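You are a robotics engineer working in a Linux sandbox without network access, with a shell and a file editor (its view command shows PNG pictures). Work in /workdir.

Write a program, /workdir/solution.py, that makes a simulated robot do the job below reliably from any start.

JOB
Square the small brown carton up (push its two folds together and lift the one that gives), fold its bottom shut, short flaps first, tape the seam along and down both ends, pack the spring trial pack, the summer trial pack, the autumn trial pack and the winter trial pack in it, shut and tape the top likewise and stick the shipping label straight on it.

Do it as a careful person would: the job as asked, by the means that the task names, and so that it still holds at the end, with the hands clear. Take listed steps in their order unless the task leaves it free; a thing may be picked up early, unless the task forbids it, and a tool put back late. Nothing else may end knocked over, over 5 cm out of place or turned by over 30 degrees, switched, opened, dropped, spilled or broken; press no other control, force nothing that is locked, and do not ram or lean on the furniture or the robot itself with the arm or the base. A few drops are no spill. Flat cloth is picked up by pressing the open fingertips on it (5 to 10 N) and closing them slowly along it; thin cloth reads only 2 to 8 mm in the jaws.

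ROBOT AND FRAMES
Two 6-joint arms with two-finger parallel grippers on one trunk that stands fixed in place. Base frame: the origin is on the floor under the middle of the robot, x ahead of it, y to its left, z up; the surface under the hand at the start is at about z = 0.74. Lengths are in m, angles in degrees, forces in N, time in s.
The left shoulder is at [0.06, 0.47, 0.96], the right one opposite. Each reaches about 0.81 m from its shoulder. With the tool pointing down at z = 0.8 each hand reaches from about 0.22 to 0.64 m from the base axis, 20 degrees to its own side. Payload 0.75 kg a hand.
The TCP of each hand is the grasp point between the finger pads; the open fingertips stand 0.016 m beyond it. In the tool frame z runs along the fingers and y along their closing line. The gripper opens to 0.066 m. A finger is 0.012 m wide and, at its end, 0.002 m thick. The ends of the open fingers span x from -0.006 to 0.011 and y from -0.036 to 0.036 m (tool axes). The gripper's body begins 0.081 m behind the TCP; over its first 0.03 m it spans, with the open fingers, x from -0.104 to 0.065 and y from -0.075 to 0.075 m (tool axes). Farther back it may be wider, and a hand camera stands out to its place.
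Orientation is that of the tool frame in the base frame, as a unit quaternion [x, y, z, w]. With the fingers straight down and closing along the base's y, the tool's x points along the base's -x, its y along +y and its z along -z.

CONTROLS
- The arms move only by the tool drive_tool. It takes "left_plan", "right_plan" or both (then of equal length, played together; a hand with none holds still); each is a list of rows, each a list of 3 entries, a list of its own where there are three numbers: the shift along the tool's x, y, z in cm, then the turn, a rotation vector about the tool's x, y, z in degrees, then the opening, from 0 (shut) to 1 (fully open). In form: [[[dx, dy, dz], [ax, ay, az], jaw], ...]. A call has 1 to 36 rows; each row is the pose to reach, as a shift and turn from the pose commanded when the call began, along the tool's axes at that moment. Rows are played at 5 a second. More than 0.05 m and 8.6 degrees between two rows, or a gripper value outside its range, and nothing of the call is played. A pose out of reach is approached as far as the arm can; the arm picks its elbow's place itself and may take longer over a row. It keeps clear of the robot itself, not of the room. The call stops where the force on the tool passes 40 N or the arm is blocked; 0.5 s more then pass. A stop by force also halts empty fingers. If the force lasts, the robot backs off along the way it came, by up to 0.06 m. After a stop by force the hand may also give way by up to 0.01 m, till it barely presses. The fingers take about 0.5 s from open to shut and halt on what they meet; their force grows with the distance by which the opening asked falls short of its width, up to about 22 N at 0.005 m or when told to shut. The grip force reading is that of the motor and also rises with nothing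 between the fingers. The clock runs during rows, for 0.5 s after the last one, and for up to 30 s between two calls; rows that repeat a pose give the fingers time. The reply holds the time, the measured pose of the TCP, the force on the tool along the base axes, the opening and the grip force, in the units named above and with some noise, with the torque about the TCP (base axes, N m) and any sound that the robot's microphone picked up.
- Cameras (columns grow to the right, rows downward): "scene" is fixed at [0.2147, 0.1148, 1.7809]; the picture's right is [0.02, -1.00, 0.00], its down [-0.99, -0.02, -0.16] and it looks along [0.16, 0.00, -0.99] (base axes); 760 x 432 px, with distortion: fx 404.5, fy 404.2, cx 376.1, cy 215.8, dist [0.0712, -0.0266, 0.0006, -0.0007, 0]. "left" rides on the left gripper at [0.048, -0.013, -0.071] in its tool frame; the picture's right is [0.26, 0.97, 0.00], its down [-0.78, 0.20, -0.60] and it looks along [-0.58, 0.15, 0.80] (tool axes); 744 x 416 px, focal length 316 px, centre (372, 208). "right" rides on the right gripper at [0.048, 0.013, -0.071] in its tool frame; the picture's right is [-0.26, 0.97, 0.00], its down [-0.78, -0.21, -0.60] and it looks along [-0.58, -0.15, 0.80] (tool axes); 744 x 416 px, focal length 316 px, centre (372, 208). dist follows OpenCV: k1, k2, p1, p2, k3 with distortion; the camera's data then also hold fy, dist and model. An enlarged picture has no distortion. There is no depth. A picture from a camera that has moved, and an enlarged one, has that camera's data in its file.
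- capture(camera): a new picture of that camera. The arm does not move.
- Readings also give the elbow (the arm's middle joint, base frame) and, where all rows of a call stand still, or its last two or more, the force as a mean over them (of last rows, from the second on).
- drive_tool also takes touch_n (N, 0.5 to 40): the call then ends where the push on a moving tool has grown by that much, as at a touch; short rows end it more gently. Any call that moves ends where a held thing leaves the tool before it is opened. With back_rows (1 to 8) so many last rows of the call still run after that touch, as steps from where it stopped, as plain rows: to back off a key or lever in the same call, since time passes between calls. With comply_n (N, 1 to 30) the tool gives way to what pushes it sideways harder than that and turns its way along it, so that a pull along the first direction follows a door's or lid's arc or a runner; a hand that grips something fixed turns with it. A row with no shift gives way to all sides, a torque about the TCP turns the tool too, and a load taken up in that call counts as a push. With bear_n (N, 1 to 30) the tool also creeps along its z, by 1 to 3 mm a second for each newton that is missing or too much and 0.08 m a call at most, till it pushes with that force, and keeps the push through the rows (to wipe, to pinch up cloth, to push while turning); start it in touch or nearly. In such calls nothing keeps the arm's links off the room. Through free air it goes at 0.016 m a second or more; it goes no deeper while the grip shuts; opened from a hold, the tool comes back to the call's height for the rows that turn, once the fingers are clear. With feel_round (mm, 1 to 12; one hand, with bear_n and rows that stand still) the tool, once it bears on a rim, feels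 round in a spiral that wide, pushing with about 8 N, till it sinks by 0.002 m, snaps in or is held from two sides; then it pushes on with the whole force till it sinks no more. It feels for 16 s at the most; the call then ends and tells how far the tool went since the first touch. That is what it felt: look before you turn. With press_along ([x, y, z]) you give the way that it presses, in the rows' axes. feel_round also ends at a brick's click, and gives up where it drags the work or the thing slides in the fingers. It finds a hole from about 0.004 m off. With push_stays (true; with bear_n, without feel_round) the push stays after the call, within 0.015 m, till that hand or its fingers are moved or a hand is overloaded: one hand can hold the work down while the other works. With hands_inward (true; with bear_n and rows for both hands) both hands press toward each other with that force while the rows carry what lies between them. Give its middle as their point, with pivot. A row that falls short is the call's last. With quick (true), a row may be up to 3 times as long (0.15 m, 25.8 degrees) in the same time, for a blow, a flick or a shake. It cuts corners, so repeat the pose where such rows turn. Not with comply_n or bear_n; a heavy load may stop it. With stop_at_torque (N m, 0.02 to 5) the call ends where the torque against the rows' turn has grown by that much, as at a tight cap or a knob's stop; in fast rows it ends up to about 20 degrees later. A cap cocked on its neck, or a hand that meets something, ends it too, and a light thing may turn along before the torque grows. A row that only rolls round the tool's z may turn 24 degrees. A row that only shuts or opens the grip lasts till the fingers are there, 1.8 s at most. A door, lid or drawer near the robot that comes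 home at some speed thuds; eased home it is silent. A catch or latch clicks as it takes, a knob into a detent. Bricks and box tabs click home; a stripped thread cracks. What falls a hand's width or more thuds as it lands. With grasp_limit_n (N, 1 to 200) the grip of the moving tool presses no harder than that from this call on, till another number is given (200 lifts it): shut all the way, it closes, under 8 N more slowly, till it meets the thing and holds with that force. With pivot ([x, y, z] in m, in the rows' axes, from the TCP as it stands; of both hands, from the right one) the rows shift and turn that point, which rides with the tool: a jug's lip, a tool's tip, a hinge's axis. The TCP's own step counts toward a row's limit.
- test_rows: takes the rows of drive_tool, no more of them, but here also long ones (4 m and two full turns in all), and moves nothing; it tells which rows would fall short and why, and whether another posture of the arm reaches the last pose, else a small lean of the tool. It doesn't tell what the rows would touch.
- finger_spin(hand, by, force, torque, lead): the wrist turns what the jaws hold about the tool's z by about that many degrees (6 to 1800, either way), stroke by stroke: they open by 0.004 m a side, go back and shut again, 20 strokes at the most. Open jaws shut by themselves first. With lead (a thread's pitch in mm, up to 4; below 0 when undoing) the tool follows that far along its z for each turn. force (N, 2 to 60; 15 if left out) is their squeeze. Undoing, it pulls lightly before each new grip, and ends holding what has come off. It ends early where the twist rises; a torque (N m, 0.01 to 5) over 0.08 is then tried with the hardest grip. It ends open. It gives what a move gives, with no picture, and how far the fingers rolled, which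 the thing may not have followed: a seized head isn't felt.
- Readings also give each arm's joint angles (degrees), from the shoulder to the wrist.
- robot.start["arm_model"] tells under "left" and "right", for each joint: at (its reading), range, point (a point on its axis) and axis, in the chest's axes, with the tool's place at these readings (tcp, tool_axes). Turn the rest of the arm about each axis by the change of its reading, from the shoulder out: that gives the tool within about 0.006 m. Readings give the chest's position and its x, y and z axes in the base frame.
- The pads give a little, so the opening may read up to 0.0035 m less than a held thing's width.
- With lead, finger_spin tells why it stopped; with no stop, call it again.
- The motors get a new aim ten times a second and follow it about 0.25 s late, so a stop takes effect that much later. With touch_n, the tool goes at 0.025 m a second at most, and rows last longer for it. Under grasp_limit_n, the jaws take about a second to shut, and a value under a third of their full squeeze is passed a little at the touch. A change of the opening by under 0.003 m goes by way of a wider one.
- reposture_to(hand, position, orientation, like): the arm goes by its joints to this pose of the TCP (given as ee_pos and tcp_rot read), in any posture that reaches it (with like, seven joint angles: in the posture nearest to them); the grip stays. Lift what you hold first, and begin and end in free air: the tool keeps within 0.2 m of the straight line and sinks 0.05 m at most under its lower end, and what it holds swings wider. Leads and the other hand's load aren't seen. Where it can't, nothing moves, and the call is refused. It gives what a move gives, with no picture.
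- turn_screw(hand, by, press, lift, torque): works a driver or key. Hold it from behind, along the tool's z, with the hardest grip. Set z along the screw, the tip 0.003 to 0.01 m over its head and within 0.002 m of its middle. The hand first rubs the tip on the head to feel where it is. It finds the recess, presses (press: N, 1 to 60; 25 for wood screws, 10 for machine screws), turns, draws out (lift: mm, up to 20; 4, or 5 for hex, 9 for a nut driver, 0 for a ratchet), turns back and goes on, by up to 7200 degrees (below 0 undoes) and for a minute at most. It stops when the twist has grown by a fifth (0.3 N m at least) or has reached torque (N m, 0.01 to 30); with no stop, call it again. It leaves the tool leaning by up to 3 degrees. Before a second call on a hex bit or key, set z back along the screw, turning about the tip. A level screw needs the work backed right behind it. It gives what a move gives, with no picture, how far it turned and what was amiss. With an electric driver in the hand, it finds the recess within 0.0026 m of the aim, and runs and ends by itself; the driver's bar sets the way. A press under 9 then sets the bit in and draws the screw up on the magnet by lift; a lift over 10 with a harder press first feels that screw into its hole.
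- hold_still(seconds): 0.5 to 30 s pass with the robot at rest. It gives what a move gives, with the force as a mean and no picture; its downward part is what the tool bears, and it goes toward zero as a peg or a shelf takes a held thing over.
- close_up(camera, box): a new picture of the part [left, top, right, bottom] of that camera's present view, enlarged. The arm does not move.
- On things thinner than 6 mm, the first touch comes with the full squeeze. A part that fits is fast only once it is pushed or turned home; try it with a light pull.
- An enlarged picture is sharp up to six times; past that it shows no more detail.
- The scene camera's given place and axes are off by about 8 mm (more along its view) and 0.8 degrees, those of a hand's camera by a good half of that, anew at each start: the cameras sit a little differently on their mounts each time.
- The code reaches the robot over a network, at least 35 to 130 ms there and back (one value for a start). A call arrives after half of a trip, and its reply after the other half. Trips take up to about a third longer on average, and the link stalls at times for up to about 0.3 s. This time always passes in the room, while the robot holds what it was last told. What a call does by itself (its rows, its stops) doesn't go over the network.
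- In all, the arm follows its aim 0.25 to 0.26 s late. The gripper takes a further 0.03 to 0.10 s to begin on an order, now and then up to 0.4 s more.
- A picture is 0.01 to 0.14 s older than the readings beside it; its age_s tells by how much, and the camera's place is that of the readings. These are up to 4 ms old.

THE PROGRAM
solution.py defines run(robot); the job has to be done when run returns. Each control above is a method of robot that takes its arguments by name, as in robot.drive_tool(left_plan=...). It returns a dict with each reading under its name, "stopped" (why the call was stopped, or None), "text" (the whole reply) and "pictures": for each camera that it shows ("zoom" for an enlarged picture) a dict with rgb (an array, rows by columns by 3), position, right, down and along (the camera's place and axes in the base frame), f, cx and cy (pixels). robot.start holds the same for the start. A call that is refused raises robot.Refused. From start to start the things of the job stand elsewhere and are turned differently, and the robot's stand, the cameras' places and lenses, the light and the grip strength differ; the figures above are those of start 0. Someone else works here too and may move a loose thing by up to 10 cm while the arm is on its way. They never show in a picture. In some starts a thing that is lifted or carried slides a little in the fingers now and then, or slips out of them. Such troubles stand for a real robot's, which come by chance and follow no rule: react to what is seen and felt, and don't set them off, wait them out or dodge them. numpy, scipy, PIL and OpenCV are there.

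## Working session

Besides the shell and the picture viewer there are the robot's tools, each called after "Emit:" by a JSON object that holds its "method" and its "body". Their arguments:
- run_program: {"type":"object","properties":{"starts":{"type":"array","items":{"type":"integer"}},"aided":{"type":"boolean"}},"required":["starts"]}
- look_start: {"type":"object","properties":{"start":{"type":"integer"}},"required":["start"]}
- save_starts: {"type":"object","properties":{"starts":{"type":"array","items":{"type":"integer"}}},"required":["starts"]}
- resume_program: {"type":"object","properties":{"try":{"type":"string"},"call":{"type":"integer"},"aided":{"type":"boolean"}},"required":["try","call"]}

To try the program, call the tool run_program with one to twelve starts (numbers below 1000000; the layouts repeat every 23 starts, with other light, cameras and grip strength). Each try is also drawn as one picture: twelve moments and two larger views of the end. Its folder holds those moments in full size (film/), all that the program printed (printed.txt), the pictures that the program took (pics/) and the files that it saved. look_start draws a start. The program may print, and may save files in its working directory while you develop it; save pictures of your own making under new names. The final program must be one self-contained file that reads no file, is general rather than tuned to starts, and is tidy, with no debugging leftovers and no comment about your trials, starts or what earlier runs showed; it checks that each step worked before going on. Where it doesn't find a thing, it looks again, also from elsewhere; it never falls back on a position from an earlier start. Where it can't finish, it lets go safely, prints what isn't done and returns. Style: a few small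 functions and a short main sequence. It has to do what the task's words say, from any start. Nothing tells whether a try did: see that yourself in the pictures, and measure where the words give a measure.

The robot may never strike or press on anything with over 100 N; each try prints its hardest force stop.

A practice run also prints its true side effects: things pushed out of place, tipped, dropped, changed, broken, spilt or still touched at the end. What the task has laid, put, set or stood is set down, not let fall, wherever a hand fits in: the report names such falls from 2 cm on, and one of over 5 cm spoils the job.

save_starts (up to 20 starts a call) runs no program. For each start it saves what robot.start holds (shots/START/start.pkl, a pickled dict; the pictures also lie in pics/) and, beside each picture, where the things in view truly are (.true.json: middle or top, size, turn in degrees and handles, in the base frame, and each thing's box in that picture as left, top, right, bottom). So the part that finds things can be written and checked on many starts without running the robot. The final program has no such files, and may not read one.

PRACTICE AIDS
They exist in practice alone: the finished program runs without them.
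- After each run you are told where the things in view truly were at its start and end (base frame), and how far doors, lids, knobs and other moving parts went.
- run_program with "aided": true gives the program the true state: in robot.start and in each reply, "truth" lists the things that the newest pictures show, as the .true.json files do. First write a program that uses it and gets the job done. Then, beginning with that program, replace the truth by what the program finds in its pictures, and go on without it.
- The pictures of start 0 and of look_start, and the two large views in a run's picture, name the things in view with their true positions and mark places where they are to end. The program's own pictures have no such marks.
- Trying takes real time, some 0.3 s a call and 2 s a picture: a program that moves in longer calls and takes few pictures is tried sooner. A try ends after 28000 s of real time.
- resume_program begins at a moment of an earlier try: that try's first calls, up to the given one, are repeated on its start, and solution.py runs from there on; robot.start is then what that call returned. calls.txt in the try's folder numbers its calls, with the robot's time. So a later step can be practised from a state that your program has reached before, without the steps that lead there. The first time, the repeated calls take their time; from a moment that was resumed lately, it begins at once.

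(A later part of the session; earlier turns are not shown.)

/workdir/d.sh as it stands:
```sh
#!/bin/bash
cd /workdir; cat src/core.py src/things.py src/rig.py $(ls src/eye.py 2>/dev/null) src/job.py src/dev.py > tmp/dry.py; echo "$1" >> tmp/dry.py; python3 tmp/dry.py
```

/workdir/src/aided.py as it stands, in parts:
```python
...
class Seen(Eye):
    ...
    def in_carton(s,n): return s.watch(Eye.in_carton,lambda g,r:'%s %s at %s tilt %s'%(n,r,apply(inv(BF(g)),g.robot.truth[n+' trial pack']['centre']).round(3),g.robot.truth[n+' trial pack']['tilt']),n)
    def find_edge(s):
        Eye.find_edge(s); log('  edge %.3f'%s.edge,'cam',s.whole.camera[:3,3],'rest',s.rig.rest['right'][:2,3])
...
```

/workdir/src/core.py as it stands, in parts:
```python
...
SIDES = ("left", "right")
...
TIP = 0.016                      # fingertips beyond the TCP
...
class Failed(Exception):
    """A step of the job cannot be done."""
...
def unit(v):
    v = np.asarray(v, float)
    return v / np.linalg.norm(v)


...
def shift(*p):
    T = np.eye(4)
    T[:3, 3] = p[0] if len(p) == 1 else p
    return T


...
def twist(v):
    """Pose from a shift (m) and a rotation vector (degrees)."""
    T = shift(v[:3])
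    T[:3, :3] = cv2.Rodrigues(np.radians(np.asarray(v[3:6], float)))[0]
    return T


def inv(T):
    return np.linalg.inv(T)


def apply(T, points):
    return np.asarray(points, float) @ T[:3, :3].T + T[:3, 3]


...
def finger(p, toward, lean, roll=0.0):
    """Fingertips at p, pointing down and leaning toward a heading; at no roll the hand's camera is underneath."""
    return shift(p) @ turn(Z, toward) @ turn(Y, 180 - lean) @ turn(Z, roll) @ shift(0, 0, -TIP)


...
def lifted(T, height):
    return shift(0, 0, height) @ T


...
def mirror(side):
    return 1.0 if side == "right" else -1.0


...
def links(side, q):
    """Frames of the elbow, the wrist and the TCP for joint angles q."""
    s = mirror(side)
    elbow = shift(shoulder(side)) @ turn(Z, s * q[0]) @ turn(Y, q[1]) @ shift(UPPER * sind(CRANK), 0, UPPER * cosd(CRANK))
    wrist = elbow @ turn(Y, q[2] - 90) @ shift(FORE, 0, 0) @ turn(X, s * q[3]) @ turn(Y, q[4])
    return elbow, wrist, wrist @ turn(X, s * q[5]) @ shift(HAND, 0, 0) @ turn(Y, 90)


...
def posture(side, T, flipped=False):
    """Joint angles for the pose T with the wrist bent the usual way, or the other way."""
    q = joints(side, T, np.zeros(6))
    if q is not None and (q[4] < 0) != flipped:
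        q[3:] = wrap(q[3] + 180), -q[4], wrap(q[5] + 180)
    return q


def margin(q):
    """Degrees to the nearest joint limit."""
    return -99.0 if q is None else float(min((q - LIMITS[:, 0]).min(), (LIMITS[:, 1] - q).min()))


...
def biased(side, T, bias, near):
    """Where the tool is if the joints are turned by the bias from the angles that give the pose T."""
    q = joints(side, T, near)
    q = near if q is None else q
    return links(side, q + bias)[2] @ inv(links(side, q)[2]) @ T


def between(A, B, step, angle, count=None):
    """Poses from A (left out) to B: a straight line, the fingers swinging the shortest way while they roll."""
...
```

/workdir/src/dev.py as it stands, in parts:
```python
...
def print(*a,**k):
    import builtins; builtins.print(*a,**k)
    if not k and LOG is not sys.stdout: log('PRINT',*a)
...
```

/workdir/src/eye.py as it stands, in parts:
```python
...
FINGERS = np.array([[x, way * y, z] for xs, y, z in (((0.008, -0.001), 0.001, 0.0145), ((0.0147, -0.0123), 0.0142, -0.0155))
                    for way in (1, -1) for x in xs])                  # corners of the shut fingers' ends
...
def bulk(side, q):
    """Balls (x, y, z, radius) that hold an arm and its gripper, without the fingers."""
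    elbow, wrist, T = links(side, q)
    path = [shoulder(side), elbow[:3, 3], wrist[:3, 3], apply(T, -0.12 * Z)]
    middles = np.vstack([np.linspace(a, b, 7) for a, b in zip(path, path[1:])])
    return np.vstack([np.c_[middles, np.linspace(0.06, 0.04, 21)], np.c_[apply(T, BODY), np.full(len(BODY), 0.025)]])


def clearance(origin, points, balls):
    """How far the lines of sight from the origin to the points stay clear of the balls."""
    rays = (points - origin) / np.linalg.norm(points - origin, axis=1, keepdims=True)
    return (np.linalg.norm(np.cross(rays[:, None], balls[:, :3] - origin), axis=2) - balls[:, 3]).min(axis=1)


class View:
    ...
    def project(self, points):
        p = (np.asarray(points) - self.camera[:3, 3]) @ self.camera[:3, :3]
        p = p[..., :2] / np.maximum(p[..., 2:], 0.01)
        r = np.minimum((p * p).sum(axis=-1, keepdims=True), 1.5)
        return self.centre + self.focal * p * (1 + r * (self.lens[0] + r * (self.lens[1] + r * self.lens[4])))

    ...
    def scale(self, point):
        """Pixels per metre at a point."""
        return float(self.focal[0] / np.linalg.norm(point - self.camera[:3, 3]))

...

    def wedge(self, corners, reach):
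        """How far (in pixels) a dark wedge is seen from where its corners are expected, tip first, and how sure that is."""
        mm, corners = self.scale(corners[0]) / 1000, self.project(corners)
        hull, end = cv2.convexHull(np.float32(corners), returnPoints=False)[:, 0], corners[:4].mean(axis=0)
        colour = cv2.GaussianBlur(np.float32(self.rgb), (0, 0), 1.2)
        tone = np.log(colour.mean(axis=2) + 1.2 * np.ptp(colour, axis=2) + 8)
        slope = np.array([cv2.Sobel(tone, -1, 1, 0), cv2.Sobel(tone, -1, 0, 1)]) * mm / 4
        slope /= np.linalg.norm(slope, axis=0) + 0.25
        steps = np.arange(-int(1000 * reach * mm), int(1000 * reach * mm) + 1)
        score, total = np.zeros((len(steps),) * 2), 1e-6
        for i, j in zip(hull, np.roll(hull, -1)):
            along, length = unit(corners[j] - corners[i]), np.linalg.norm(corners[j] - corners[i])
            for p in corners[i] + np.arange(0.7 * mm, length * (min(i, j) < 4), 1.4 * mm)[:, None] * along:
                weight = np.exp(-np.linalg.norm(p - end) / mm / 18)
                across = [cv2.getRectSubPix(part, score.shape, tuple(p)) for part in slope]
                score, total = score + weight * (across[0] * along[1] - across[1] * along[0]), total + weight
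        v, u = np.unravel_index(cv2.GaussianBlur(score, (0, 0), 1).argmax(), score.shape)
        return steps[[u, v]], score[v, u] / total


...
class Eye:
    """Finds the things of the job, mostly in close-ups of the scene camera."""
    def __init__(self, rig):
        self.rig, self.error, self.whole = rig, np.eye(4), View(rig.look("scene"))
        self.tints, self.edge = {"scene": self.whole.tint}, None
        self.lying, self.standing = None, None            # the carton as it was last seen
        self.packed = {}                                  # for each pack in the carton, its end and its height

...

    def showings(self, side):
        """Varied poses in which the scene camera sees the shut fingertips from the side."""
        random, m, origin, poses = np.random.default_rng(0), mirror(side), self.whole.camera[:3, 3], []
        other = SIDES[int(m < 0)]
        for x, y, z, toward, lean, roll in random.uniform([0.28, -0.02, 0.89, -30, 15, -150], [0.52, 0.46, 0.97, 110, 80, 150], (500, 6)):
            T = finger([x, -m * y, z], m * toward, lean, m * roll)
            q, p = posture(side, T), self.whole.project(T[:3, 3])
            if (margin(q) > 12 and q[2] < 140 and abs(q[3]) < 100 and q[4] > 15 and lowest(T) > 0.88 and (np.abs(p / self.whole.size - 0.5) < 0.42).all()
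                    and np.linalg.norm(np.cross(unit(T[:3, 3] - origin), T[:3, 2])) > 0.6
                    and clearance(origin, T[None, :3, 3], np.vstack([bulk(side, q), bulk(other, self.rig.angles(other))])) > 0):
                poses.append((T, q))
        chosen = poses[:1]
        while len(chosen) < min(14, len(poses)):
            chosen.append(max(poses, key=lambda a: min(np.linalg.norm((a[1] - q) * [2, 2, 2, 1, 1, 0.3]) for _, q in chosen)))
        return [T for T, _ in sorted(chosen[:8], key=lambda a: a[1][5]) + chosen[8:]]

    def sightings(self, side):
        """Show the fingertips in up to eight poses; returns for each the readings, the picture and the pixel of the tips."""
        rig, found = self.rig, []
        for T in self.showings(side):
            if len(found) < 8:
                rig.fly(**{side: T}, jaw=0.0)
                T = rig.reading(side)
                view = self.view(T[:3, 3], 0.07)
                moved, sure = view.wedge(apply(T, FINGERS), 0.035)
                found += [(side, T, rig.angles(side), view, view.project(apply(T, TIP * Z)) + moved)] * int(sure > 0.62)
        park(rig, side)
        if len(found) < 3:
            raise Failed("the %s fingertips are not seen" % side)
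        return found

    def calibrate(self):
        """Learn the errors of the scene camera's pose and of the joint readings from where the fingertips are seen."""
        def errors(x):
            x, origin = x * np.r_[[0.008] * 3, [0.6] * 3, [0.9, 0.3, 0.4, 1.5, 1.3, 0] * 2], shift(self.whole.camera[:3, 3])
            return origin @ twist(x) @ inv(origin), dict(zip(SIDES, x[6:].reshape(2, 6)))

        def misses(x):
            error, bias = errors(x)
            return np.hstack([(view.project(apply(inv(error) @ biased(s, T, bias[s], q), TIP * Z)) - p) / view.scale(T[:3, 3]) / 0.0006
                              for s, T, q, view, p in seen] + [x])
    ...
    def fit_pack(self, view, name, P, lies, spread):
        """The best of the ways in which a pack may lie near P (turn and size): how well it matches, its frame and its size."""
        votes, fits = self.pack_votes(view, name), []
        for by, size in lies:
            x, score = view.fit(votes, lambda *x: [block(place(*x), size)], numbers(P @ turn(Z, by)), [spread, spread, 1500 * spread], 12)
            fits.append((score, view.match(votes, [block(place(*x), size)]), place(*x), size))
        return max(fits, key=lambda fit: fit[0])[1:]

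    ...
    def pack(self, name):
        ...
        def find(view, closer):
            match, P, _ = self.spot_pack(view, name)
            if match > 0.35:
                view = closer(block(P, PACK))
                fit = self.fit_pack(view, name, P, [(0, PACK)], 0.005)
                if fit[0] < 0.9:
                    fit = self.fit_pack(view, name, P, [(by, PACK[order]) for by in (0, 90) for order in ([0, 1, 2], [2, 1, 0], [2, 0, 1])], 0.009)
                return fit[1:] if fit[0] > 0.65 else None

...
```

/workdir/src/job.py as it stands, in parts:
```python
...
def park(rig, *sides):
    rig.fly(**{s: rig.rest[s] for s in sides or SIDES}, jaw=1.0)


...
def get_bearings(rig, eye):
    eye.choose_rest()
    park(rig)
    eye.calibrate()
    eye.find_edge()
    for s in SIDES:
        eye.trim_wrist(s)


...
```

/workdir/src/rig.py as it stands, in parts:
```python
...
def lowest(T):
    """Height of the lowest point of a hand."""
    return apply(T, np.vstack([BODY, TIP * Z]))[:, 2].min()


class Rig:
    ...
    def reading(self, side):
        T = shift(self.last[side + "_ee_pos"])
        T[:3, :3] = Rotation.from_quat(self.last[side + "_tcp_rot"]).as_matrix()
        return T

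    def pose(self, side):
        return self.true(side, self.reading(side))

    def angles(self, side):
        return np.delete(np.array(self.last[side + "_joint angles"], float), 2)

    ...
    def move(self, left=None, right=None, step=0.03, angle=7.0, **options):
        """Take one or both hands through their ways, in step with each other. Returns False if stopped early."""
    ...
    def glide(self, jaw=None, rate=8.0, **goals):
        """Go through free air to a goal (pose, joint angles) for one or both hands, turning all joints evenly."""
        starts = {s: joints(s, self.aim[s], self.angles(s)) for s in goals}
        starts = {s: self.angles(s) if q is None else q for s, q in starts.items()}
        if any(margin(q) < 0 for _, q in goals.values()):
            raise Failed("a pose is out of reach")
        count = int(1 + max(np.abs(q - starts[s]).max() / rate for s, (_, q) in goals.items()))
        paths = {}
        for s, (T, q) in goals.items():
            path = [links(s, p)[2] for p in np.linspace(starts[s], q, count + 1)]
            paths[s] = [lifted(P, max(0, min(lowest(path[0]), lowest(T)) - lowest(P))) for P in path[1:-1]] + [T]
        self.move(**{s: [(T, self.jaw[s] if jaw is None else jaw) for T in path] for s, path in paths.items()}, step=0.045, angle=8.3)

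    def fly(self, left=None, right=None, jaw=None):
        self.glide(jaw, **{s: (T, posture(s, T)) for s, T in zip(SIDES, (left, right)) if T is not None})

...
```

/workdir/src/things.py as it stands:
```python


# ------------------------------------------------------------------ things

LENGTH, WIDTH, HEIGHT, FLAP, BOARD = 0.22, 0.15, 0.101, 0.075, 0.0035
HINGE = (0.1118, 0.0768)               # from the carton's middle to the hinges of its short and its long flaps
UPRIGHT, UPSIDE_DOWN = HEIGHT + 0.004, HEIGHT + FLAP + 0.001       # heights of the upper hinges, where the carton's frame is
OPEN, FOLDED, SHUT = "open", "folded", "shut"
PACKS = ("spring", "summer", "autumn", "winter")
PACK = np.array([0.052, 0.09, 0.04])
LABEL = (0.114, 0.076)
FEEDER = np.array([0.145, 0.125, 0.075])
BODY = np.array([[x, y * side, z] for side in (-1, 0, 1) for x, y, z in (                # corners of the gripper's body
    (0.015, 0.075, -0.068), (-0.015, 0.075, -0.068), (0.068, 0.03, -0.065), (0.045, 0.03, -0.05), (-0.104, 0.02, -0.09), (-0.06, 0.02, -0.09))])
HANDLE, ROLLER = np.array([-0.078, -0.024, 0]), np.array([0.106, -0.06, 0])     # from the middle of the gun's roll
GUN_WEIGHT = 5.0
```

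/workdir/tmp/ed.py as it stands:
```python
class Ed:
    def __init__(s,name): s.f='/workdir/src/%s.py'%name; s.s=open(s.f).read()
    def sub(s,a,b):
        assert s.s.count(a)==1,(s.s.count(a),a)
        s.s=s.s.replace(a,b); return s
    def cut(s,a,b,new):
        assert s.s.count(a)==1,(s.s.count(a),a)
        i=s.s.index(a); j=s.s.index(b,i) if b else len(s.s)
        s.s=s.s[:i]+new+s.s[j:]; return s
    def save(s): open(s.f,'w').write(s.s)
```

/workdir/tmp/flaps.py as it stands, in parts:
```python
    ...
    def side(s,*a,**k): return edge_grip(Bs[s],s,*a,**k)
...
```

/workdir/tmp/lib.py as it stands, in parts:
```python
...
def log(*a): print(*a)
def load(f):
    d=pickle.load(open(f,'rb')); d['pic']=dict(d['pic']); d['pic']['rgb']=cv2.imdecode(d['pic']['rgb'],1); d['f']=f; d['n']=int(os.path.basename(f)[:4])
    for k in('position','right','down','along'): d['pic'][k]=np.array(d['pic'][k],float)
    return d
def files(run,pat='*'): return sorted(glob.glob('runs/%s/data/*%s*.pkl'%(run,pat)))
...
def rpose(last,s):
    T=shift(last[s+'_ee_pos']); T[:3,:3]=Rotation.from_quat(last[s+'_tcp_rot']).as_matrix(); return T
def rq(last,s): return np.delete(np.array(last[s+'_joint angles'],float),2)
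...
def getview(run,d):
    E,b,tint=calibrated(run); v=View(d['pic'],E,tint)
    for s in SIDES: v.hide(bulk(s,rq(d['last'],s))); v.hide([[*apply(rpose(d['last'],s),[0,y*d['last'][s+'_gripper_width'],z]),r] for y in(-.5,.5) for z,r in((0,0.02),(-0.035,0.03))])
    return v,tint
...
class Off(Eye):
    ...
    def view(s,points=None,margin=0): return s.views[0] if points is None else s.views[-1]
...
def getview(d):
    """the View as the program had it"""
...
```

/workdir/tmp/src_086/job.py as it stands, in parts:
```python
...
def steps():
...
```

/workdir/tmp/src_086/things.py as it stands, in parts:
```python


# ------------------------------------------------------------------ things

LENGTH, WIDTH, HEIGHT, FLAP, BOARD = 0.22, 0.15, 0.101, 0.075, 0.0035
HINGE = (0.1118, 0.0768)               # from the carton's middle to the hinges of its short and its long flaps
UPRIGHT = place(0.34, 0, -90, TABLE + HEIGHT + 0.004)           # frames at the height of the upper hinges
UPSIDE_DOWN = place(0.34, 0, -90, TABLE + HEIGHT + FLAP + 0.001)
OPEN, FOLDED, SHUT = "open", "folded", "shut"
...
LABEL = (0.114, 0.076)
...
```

View /workdir/tmp/a.png

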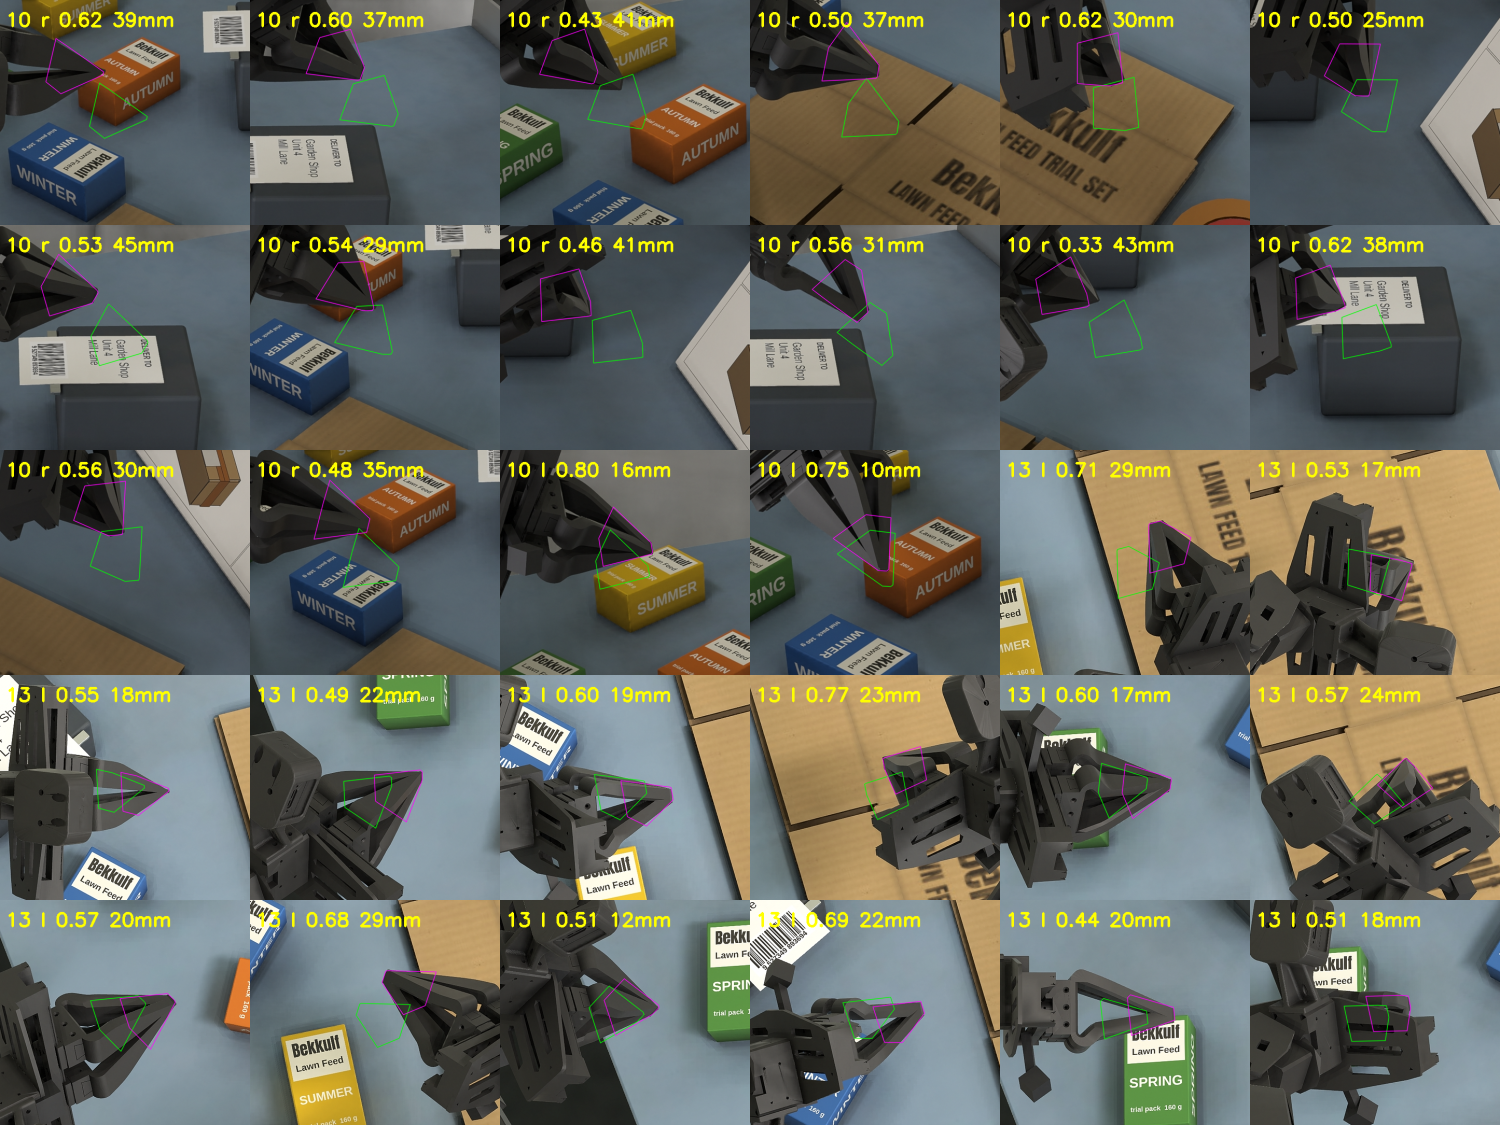

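```bash
cd /workdir; python3 - <<'E'
exec(open('/workdir/tmp/ed.py').read())
e=Ed('eye')
e.cut('    def showings(self, side):','    def find_edge','''    def showings(self, side):
        """Varied poses in which the scene camera sees the shut fingertips from the side."""
        m, origin, other, poses = mirror(side), self.whole.camera[:3, 3], SIDES[side == "left"], []
        for x, y, z, toward, lean, roll in self.random.uniform([0.28, -0.02, 0.89, -30, 15, -130], [0.52, 0.46, 0.97, 110, 80, 130], (500, 6)):
            T = finger([x, -m * y, z], m * toward, lean, m * roll)
            q, p = posture(side, T), self.whole.project(T[:3, 3])
            if (margin(q) > 12 and q[2] < 140 and abs(q[3]) < 100 and q[4] > 15 and lowest(T) > 0.88
                    and (np.abs(p / self.whole.size - 0.5) < 0.42).all() and np.linalg.norm(np.cross(unit(T[:3, 3] - origin), T[:3, 2])) > 0.65
                    and clearance(origin, T[None, :3, 3], np.vstack([bulk(side, q), bulk(other, self.rig.angles(other))])) > 0):
                poses.append((T, q))
        chosen = poses[:1]
        while len(chosen) < min(9, len(poses)):
            chosen.append(max(poses, key=lambda a: min(np.linalg.norm((a[1] - q) * [2, 2, 2, 1, 1, 0.3]) for _, q in chosen)))
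        return [T for T, _ in sorted(chosen, key=lambda a: a[1][5])]

    def show(self, side):
        """Show the fingertips to the scene camera; returns the readings and the picture for each pose."""
        rig, shown = self.rig, []
        for T in self.showings(side):
            rig.fly(**{side: T}, jaw=0.0)
            shown.append((side, rig.reading(side), rig.angles(side), self.view(rig.reading(side)[:3, 3], 0.08)))
        park(rig, side)
        return shown

    def calibrate(self, shown):
        """Learn the errors of the scene camera's pose and of the joint readings from where the fingertips are seen."""
        def errors(x):
            x, origin = x * np.r_[[0.008] * 3, [0.6] * 3, [0.9, 0.3, 0.4, 2.0, 1.3, 0] * 2], shift(self.whole.camera[:3, 3])
            return origin @ twist(x) @ inv(origin), dict(zip(SIDES, x[6:].reshape(2, 6)))

        def expected(x):
            error, bias = errors(x)
            return [(view, inv(error) @ biased(s, T, bias[s], q)) for s, T, q, view in shown]

        def misses(x):
            return np.array([(view.project(apply(T, TIP * Z)) - p) / view.scale(T[:3, 3]) for (view, T), p in zip(expected(x), tips)])

        x = np.zeros(18)
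        for reach in (0.05, 0.008):
            tips, sure = map(np.array, zip(*[view.wedge(apply(T, FINGERS), apply(T, TIP * Z), reach) for view, T in expected(x)]))
            weight = np.clip(sure / 0.3 - 1, 0, 1)[:, None] / 0.0006
            for loss in ("soft_l1", "cauchy"):
                x = least_squares(lambda x: np.r_[(weight * misses(x)).ravel(), x], x, loss=loss, f_scale=2.0, xtol=1e-3).x
        good = [s for (s, *_), miss, score in zip(shown, misses(x), sure) if np.linalg.norm(miss) < 0.002 and score > 0.38]; log("  cal", ''.join(s[0] for s in good), (1000 * np.linalg.norm(misses(x), axis=1)).round(1), 'sure %.2f' % np.median(sure))
        if min(good.count(s) for s in SIDES) < 5:
            raise Failed("the fingertips are not seen well enough")
        self.error, self.rig.bias = errors(x)

''')
e.sub('''    def wedge(self, corners, reach):
        """How far (in pixels) a dark wedge is seen from where its corners are expected, tip first, and how sure that is."""''','''    def wedge(self, corners, tip, reach):
        """The pixel of a dark wedge's tip, looked for around where its corners (those at the tip first) are expected, and how sure it is."""''')
e.sub('return steps[[u, v]], score','return self.project(tip) + steps[[u, v]], score')
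e.sub('''        self.tints, self.edge = {"scene": self.whole.tint}, None
''','''        self.tints, self.edge, self.random = {"scene": self.whole.tint}, None, np.random.default_rng(0)
''')
e.sub('''                if fit[0] < 0.9:
                    fit = self.fit_pack(view, name, P, [(by, PACK[order]) for by in (0, 90) for order in ([0, 1, 2], [2, 1, 0], [2, 0, 1])], 0.009)
''','''                for orders in ([[0, 1, 2]], [[0, 1, 2], [2, 1, 0], [2, 0, 1]]):          # flat, then also on a side or on end
                    if fit[0] < 0.9:
                        fit = self.fit_pack(view, name, fit[1], [(by, PACK[order]) for by in (0, 90) for order in orders], 0.008)
                self.match = fit[0]
''')
e.save()
e=Ed('job')
e.sub('    eye.calibrate()\n','    eye.calibrate(eye.show("left") + eye.show("right"))\n').save()
e=Ed('rig')
e.cut('        count = int(1 + max(np.abs(q - starts','    def fly','''        count = max(np.abs(q - starts[s]).max() / rate for s, (_, q) in goals.items())
        for _ in range(2):
            count, paths = int(count + 1), {}
            for s, (T, q) in goals.items():
                path = [links(s, p)[2] for p in np.linspace(starts[s], q, count + 1)]
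                paths[s] = [lifted(P, max(0, min(lowest(path[0]), lowest(T)) - lowest(P))) for P in path[:-1]] + [T]
            count *= max([1] + [len(between(A, B, 0.0042, 0.79)) / 10 for path in paths.values() for A, B in zip(path, path[1:])])
        self.move(**{s: [(T, self.jaw[s] if jaw is None else jaw) for T in path[1:]] for s, path in paths.items()}, step=0.045, angle=8.3)

''').save()
E
cat > tmp/e14.py <<'E'
exec(open('/workdir/tmp/lib.py').read())
import time
for run,idx in (('088_start10',list(range(0,8))+list(range(8,17))),('088_start13',list(range(9))+list(range(14,23))),('088_start16',list(range(9))+list(range(11,20)))):
    F=files(run,'sightings'); shown=[]
    for f in [F[i] for i in idx if i<len(F)]:
        d=load(f); s='left' if d['last']['left_gripper_width']<0.01 else 'right'; shown.append((s,rpose(d['last'],s),rq(d['last'],s),getview(d)))
    e=Eye.__new__(Eye); e.whole=shown[0][3]; e.rig=type('R',(),{})(); t=time.time(); e.calibrate(shown); print(e.rig.bias,(apply(e.error,[0.4,0,0.8])-[0.4,0,0.8]),time.time()-t)
E
OMP_NUM_THREADS=1 python3 tmp/e14.py; ./d.sh "
g=dry(); t=time.time()
g.fly(finger([0.4,0.1,0.9],-60,60,100),finger([0.4,-0.2,0.9],60,40,0)); g.fly(finger([0.4,0.3,0.9],-10,30,-100)); park(g); print(time.time()-t)"
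```

```text
  cal llllllllrrrrrrrr [0.3 0.  0.3 0.6 0.4 0.3 0.2 0.5 0.7 0.2 2.  0.2 0.6 0.1 0.6 0.4 0.1] sure 0.79
{'left': array([-0.576 ,  0.1816, -0.0591, -0.247 ,  1.6758, -0.    ]), 'right': array([ 2.7757,  0.4408,  0.1521, -6.2231, -2.0763,  0.    ])} [-0.0046 -0.0182 -0.0013] 15.891590595245361
  cal llllllllrrrrrrrrr [0.6 3.4 0.3 0.4 1.1 0.1 0.8 0.4 0.5 0.2 0.4 0.4 0.1 0.8 1.  0.4 0.1 1.2] sure 0.80
{'left': array([ 1.4882, -0.1834,  0.0873, -5.0838,  0.5625,  0.    ]), 'right': array([-0.7163,  0.0078, -0.1127,  3.3879, -0.6072,  0.    ])} [-0.0086  0.0127 -0.0008] 16.27585220336914
  cal lllllllrrrrrrrr [ 0.2  0.9  0.7  0.8  0.4  0.5 10.1  8.7  0.6  0.6  0.3  1.6  1.6  0.2  0.8  0.5  0.9] sure 0.83
{'left': array([ 0.7005, -0.0674, -0.0964, -1.7741, -0.4488,  0.    ]), 'right': array([-0.7769, -0.1846, -0.2798,  2.4188,  0.5798,  0.    ])} [ 0.0058  0.015  -0.0134] 11.807833671569824
  dry t7  l m39 f4 e99 [ 40  14 126 136  25 111] r m49 f3 e99 [ 29   3 126  54  24 -76]
  dry t12  l m33 f8 e99 [ 33  -4 131 -24  28 142]
  dry t16  l m40 f7 e99 [ 13 -35 126  -2  79  13] r m47 f5 e99 [ 13 -35 126  -2  79  13]
0.8761427402496338
```

```bash
cd /workdir && wc -l src/*.py && cat b.sh bx.sh && cat src/core.py
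```

```text
   57 src/aided.py
  201 src/core.py
  124 src/dev.py
   78 src/dev0.py
  468 src/eye.py
  819 src/job.py
  141 src/rig.py
   16 src/things.py
 1904 total
#!/bin/bash
# build solution.py for an experiment: b.sh 'job(robot,...)'
cd /workdir; rm -f tmp/counter; cat src/core.py src/things.py src/rig.py $(ls src/eye.py 2>/dev/null) src/job.py src/dev.py src/aided.py > solution.py; printf "def run(robot):\n    guarded(lambda: $1)\n" >> solution.py; python3 -m py_compile solution.py && date
#!/bin/bash
# build with an extra experiment file: bx.sh file 'call'
cd /workdir; rm -f tmp/counter; cat src/core.py src/things.py src/rig.py $(ls src/eye.py 2>/dev/null) src/job.py src/dev.py src/aided.py $1 > solution.py; printf "def run(robot):\n    guarded(lambda: $2)\n" >> solution.py; python3 -m py_compile solution.py && date
import re

import cv2
import numpy as np
from scipy.optimize import least_squares
from scipy.spatial.transform import Rotation

SIDES = ("left", "right")
TABLE = 0.74
TIP = 0.016                      # fingertips beyond the TCP
JAW = 0.066                      # widest opening
LIMITS = np.array([[-175, 175], [-104, 70], [2, 178], [-175, 175], [-105, 126], [-175, 175]], float)
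UPPER, CRANK, FORE, HAND = 0.3059, 11.23, 0.3, 0.2
X, Y, Z = np.eye(3)
STIFF = np.radians([68, 320, 300, 120, 200, 1000])       # of the joints, in N m per degree
EASY = np.array([0, 0, 90, 0, 60, 0.0])


class Failed(Exception):
    """A step of the job cannot be done."""


class Stopped(Failed):
    """A move has ended early."""


class Slipped(Failed):
    """What a hand carried has left it."""


# ---------------------------------------------------------------- geometry

def unit(v):
    v = np.asarray(v, float)
    return v / np.linalg.norm(v)


def wrap(a, period=360.0):
    return (a + period / 2) % period - period / 2


def sind(a):
    return np.sin(np.radians(a))


def cosd(a):
    return np.cos(np.radians(a))


def heading(v):
    return float(np.degrees(np.arctan2(v[1], v[0])))


def shift(*p):
    T = np.eye(4)
    T[:3, 3] = p[0] if len(p) == 1 else p
    return T


def turn(axis, angle, about=(0, 0, 0)):
    T = np.eye(4)
    T[:3, :3] = cv2.Rodrigues(unit(axis) * np.radians(angle))[0]
    T[:3, 3] = np.asarray(about, float) - T[:3, :3] @ about
    return T


def rotvec(T):
    return Rotation.from_matrix(T[:3, :3]).as_rotvec(degrees=True)


def twist(v):
    """Pose from a shift (m) and a rotation vector (degrees)."""
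    T = shift(v[:3])
    T[:3, :3] = cv2.Rodrigues(np.radians(np.asarray(v[3:6], float)))[0]
    return T


def inv(T):
    return np.linalg.inv(T)


def apply(T, points):
    return np.asarray(points, float) @ T[:3, :3].T + T[:3, 3]


def tool(p, z, x=None, y=None):
    """Pose at p with its z axis along z and its x (or y) axis as near as may be to the one given."""
    z = unit(z)
    y = unit(np.cross(z, x)) if y is None else unit(np.cross(z, np.cross(y, z)))
    T = shift(p)
    T[:3, :3] = np.column_stack([np.cross(y, z), y, z])
    return T


def finger(p, toward, lean, roll=0.0):
    """Fingertips at p, pointing down and leaning toward a heading; at no roll the hand's camera is underneath."""
    return shift(p) @ turn(Z, toward) @ turn(Y, 180 - lean) @ turn(Z, roll) @ shift(0, 0, -TIP)


def place(x, y, yaw=0.0, z=TABLE):
    return shift(x, y, z) @ turn(Z, yaw)


def numbers(T):
    return [T[0, 3], T[1, 3], heading(T[:3, 0])]


def lifted(T, height):
    return shift(0, 0, height) @ T


def close(A, B, distance, angle):
    return np.linalg.norm(A[:2, 3] - B[:2, 3]) < distance and abs(wrap(heading(A[:3, 0]) - heading(B[:3, 0]))) < angle


# -------------------------------------------------------------- kinematics

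def mirror(side):
    return 1.0 if side == "right" else -1.0


def shoulder(side):
    return np.array([0.06, -0.47 * mirror(side), 0.96])


def links(side, q):
    """Frames of the elbow, the wrist and the TCP for joint angles q."""
    s = mirror(side)
    elbow = shift(shoulder(side)) @ turn(Z, s * q[0]) @ turn(Y, q[1]) @ shift(UPPER * sind(CRANK), 0, UPPER * cosd(CRANK))
    wrist = elbow @ turn(Y, q[2] - 90) @ shift(FORE, 0, 0) @ turn(X, s * q[3]) @ turn(Y, q[4])
    return elbow, wrist, wrist @ turn(X, s * q[5]) @ shift(HAND, 0, 0) @ turn(Y, 90)


def joints(side, T, near):
    """Joint angles for the pose T that continue from the angles near; None if it is too far away."""
    s = mirror(side)
    w = T[:3, 3] - HAND * T[:3, 2] - shoulder(side)
    d = np.linalg.norm(w)
    if not 0.05 < d < UPPER + FORE - 0.002:
        return None
    yaw = heading(w)
    lean = heading([w[2], np.hypot(w[0], w[1])]) - np.degrees(np.arccos((UPPER**2 + d * d - FORE**2) / (2 * UPPER * d)))
    pitch = lean + 90 - np.degrees(np.arccos((UPPER**2 + FORE**2 - d * d) / (2 * UPPER * FORE)))
    M = turn(Y, -pitch) @ turn(Z, -yaw) @ T @ turn(Y, -90)
    a, b, c = heading([-M[2, 0], M[1, 0]]), np.degrees(np.arccos(np.clip(M[0, 0], -1, 1))), heading([M[0, 2], M[0, 1]])
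    options = [np.array([s * yaw, lean - CRANK, pitch + 90 - lean + CRANK,
                         near[3] + wrap(s * a + k - near[3]), -b if k else b, near[5] + wrap(s * c + k - near[5])])
               for k in (0, 180)]
    return min(options, key=lambda q: np.abs(q - near).sum())


def posture(side, T, flipped=False):
    """Joint angles for the pose T with the wrist bent the usual way, or the other way."""
    q = joints(side, T, np.zeros(6))
    if q is not None and (q[4] < 0) != flipped:
        q[3:] = wrap(q[3] + 180), -q[4], wrap(q[5] + 180)
    return q


def margin(q):
    """Degrees to the nearest joint limit."""
    return -99.0 if q is None else float(min((q - LIMITS[:, 0]).min(), (LIMITS[:, 1] - q).min()))


def give(side, q, force):
    """How far the aim has to lie beyond the TCP for the soft arm to exert this force."""
    p = links(side, q)[2][:3, 3]
    J = np.column_stack([links(side, q + d)[2][:3, 3] - p for d in 0.01 * np.eye(6)]) / 0.01
    return J @ (np.degrees(J).T @ force / STIFF)


def biased(side, T, bias, near):
    """Where the tool is if the joints are turned by the bias from the angles that give the pose T."""
    q = joints(side, T, near)
    q = near if q is None else q
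    return links(side, q + bias)[2] @ inv(links(side, q)[2]) @ T


def between(A, B, step, angle, count=None):
    """Poses from A (left out) to B: a straight line, the fingers swinging the shortest way while they roll."""
    axis = np.cross(A[:3, 2], B[:3, 2])
    swing = heading([A[:3, 2] @ B[:3, 2], np.linalg.norm(axis)])
    axis = axis if swing > 1e-6 else X
    roll = heading((turn(axis, swing) @ A)[:3, :3].T @ B[:3, 0])
    n = count or int(max(1, np.ceil(np.linalg.norm(B[:3, 3] - A[:3, 3]) / step), np.ceil(np.hypot(swing, roll) / angle)))
    poses = []
    for t in np.arange(1, n + 1) / n:
        T = turn(axis, swing * t) @ A @ turn(Z, roll * t)
        T[:3, 3] = A[:3, 3] + t * (B[:3, 3] - A[:3, 3])
        poses.append(T)
    return poses


def follow(side, poses, q):
    """The least margin to the joint limits along the poses, and the joint angles at their end."""
    worst = 99.0
    for T in poses:
        p = joints(side, T, q)
        worst = min(worst, margin(p))
        q = q if p is None else p
    return worst, q
```

```bash
cd /workdir && cat src/things.py && cat src/rig.py
```

```text
# ------------------------------------------------------------------ things

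LENGTH, WIDTH, HEIGHT, FLAP, BOARD = 0.22, 0.15, 0.101, 0.075, 0.0035
HINGE = (0.1118, 0.0768)               # from the carton's middle to the hinges of its short and its long flaps
UPRIGHT, UPSIDE_DOWN = HEIGHT + 0.004, HEIGHT + FLAP + 0.001       # heights of the upper hinges, where the carton's frame is
OPEN, FOLDED, SHUT = "open", "folded", "shut"
PACKS = ("spring", "summer", "autumn", "winter")
PACK = np.array([0.052, 0.09, 0.04])
LABEL = (0.114, 0.076)
FEEDER = np.array([0.145, 0.125, 0.075])
BODY = np.array([[x, y * side, z] for side in (-1, 0, 1) for x, y, z in (                # corners of the gripper's body
    (0.015, 0.075, -0.068), (-0.015, 0.075, -0.068), (0.068, 0.03, -0.065), (0.045, 0.03, -0.05), (-0.104, 0.02, -0.09), (-0.06, 0.02, -0.09))])
HANDLE, ROLLER = np.array([-0.078, -0.024, 0]), np.array([0.106, -0.06, 0])     # from the middle of the gun's roll
GUN_WEIGHT = 5.0


# ------------------------------------------------------------------ motion

def lowest(T):
    """Height of the lowest point of a hand."""
    return apply(T, np.vstack([BODY, TIP * Z]))[:, 2].min()


class Rig:
    """The robot, moved by true poses in the base frame."""

    def __init__(self, robot):
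        self.robot, self.last, self.load = robot, robot.start, None
        self.bias = {s: np.zeros(6) for s in SIDES}       # true joint angles less their readings
        self.rest = {s: finger([0.27, -0.43 * mirror(s), 1.02], 0, 10) for s in SIDES}
        self.sent = {s: self.reading(s) for s in SIDES}
        self.jaw = {s: float(np.clip(round(self.width(s) / JAW, 1), 0, 1)) for s in SIDES}

    @property
    def aim(self):
        return {s: self.true(s, T) for s, T in self.sent.items()}

    def true(self, side, T):
        return biased(side, T, self.bias[side], self.angles(side))

    def reading(self, side):
        T = shift(self.last[side + "_ee_pos"])
        T[:3, :3] = Rotation.from_quat(self.last[side + "_tcp_rot"]).as_matrix()
        return T

    def pose(self, side):
        return self.true(side, self.reading(side))

    def angles(self, side):
        return np.delete(np.array(self.last[side + "_joint angles"], float), 2)

    def width(self, side):
        return self.last[side + "_gripper_width"]

    def force(self, side):
        return np.array(self.last[side + "_ft_force"])

    def legs(self, side, ways, step, angle):
        """Start, end, number of rows and opening for each of the ways: a pose, an opening, both, or None to wait."""
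        A, jaw, q, legs = self.sent[side], self.jaw[side], self.angles(side), []
        for way in ways:
            B, jaw = way if isinstance(way, tuple) else (None, jaw if way is None else way) if np.ndim(way) == 0 else (way, jaw)
            if B is not None:
                worst, q = follow(side, between(A, B, 0.03, 7), q); self.warn(side, worst, B, q)
            B = A if B is None else biased(side, B, -self.bias[side], q)
            legs.append((A, B, len(between(A, B, step, angle)), jaw))
            A = B
        return legs

    def warn(self, *a):
        pass

    def move(self, left=None, right=None, step=0.03, angle=7.0, **options):
        """Take one or both hands through their ways, in step with each other. Returns False if stopped early."""
        plans = {s: w if isinstance(w, list) else [w] for s, w in zip(SIDES, (left, right)) if w is not None}
        count = max(len(w) for w in plans.values())
        legs = {s: self.legs(s, w + [None] * (count - len(w)), step, angle) for s, w in plans.items()}
        rows = {s: [] for s in plans}
        for k in range(count):
            n = max(legs[s][k][2] for s in plans)
            for s in plans:
                A, B, _, jaw = legs[s][k]
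                rows[s] += [(T, jaw) for T in between(A, B, step, angle, n)]
        total = len(next(iter(rows.values())))
        size = int(np.ceil(total / np.ceil(total / 36)))
        return all(self.play({s: r[k:k + size] for s, r in rows.items()}, options) for k in range(0, total, size))

    def go(self, side, *ways, **options):
        return self.move(**{side: list(ways)}, **options)

    def glide(self, jaw=None, rate=8.0, **goals):
        """Go through free air to a goal (pose, joint angles) for one or both hands, turning all joints evenly."""
        starts = {s: joints(s, self.aim[s], self.angles(s)) for s in goals}
        starts = {s: self.angles(s) if q is None else q for s, q in starts.items()}
        if any(margin(q) < 0 for _, q in goals.values()):
            raise Failed("a pose is out of reach")
        count = max(np.abs(q - starts[s]).max() / rate for s, (_, q) in goals.items())
        for _ in range(2):
            count, paths = int(count + 1), {}
            for s, (T, q) in goals.items():
                path = [links(s, p)[2] for p in np.linspace(starts[s], q, count + 1)]
                paths[s] = [lifted(P, max(0, min(lowest(path[0]), lowest(T)) - lowest(P))) for P in path[:-1]] + [T]
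            count *= max([1] + [len(between(A, B, 0.0042, 0.79)) / 10 for path in paths.values() for A, B in zip(path, path[1:])])
        self.move(**{s: [(T, self.jaw[s] if jaw is None else jaw) for T in path[1:]] for s, path in paths.items()}, step=0.045, angle=8.3)

    def fly(self, left=None, right=None, jaw=None):
        self.glide(jaw, **{s: (T, posture(s, T)) for s, T in zip(SIDES, (left, right)) if T is not None})

    def play(self, rows, options):
        plans = {}
        for s, r in rows.items():
            steps = [(inv(self.sent[s]) @ T, jaw) for T, jaw in r]
            plans[s + "_plan"] = [[(100 * D[:3, 3]).tolist(), rotvec(D).tolist(), float(jaw)] for D, jaw in steps]
        self.last = self.robot.drive_tool(**plans, **options)
        text, why = self.last["text"], self.last["stopped"]
        stopped, before = "out of reach" in text or why, self.aim
        for s, r in rows.items():
            self.sent[s], self.jaw[s] = self.reached(s, r) if stopped else r[-1]
        if stopped and "row's line" not in text:
            self.sent.update({s: self.reading(s) for s in (SIDES if why else rows)})
        short = np.array(re.findall(r"row (\d+): [^;]*; short by ([\d.]+) m and ([\d.]+) degrees", text), float).reshape(-1, 3)
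        if why and "held thing left" in why:
            if self.load and "(%s hand" % self.load[0] in why:
                load, self.load = self.load[1], None
                raise Slipped(load + " has slipped out of the fingers")
            return self.resume(rows, int(re.search(r"row (\d+)", why).group(1)) - 1, before, options)
        if len(short) and not why and (short[:, 1:] < [0.012, 7]).all() and short[0, 0] > (len(r) > 1):
            return short[0, 0] == len(r) or self.resume(rows, int(short[0, 0]), {}, options)
        if stopped and not options.get("touch_n"):
            raise Stopped(why or "a pose is out of reach")
        return not stopped

    def resume(self, rows, done, others, options):
        rest = {s: [(self.true(s, T), jaw) for T, jaw in r[done:] or r[-1:]] for s, r in rows.items()}
        return self.move(**{**others, **rest}, **options)

    def reached(self, side, rows):
        """The point of the rows' path nearest to where the tool stopped."""
        now, A, near = self.reading(side), self.sent[side], []
        for B, jaw in rows:
            near += [(T, jaw) for T in [A] + between(A, B, 0.001, 0.5)]
            A = B
        return min(near, key=lambda r: np.linalg.norm(r[0][:3, 3] - now[:3, 3]) + 0.002 * np.linalg.norm(rotvec(inv(r[0]) @ now)))

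    def look(self, camera, box=None):
        if box is None:
            return self.robot.capture(camera=camera)["pictures"][camera]
        return self.robot.close_up(camera=camera, box=box)["pictures"]["zoom"]

    def repose(self, side, T, q):
        """Go to a pose by the joints, ending in the posture nearest to the joint angles q."""
        T = biased(side, T, -self.bias[side], q)
        self.last = self.robot.reposture_to(hand=side, position=T[:3, 3].tolist(), like=np.insert(q, 2, 0).tolist(),
                                            orientation=Rotation.from_matrix(T[:3, :3]).as_quat().tolist())
        self.sent[side] = T
```

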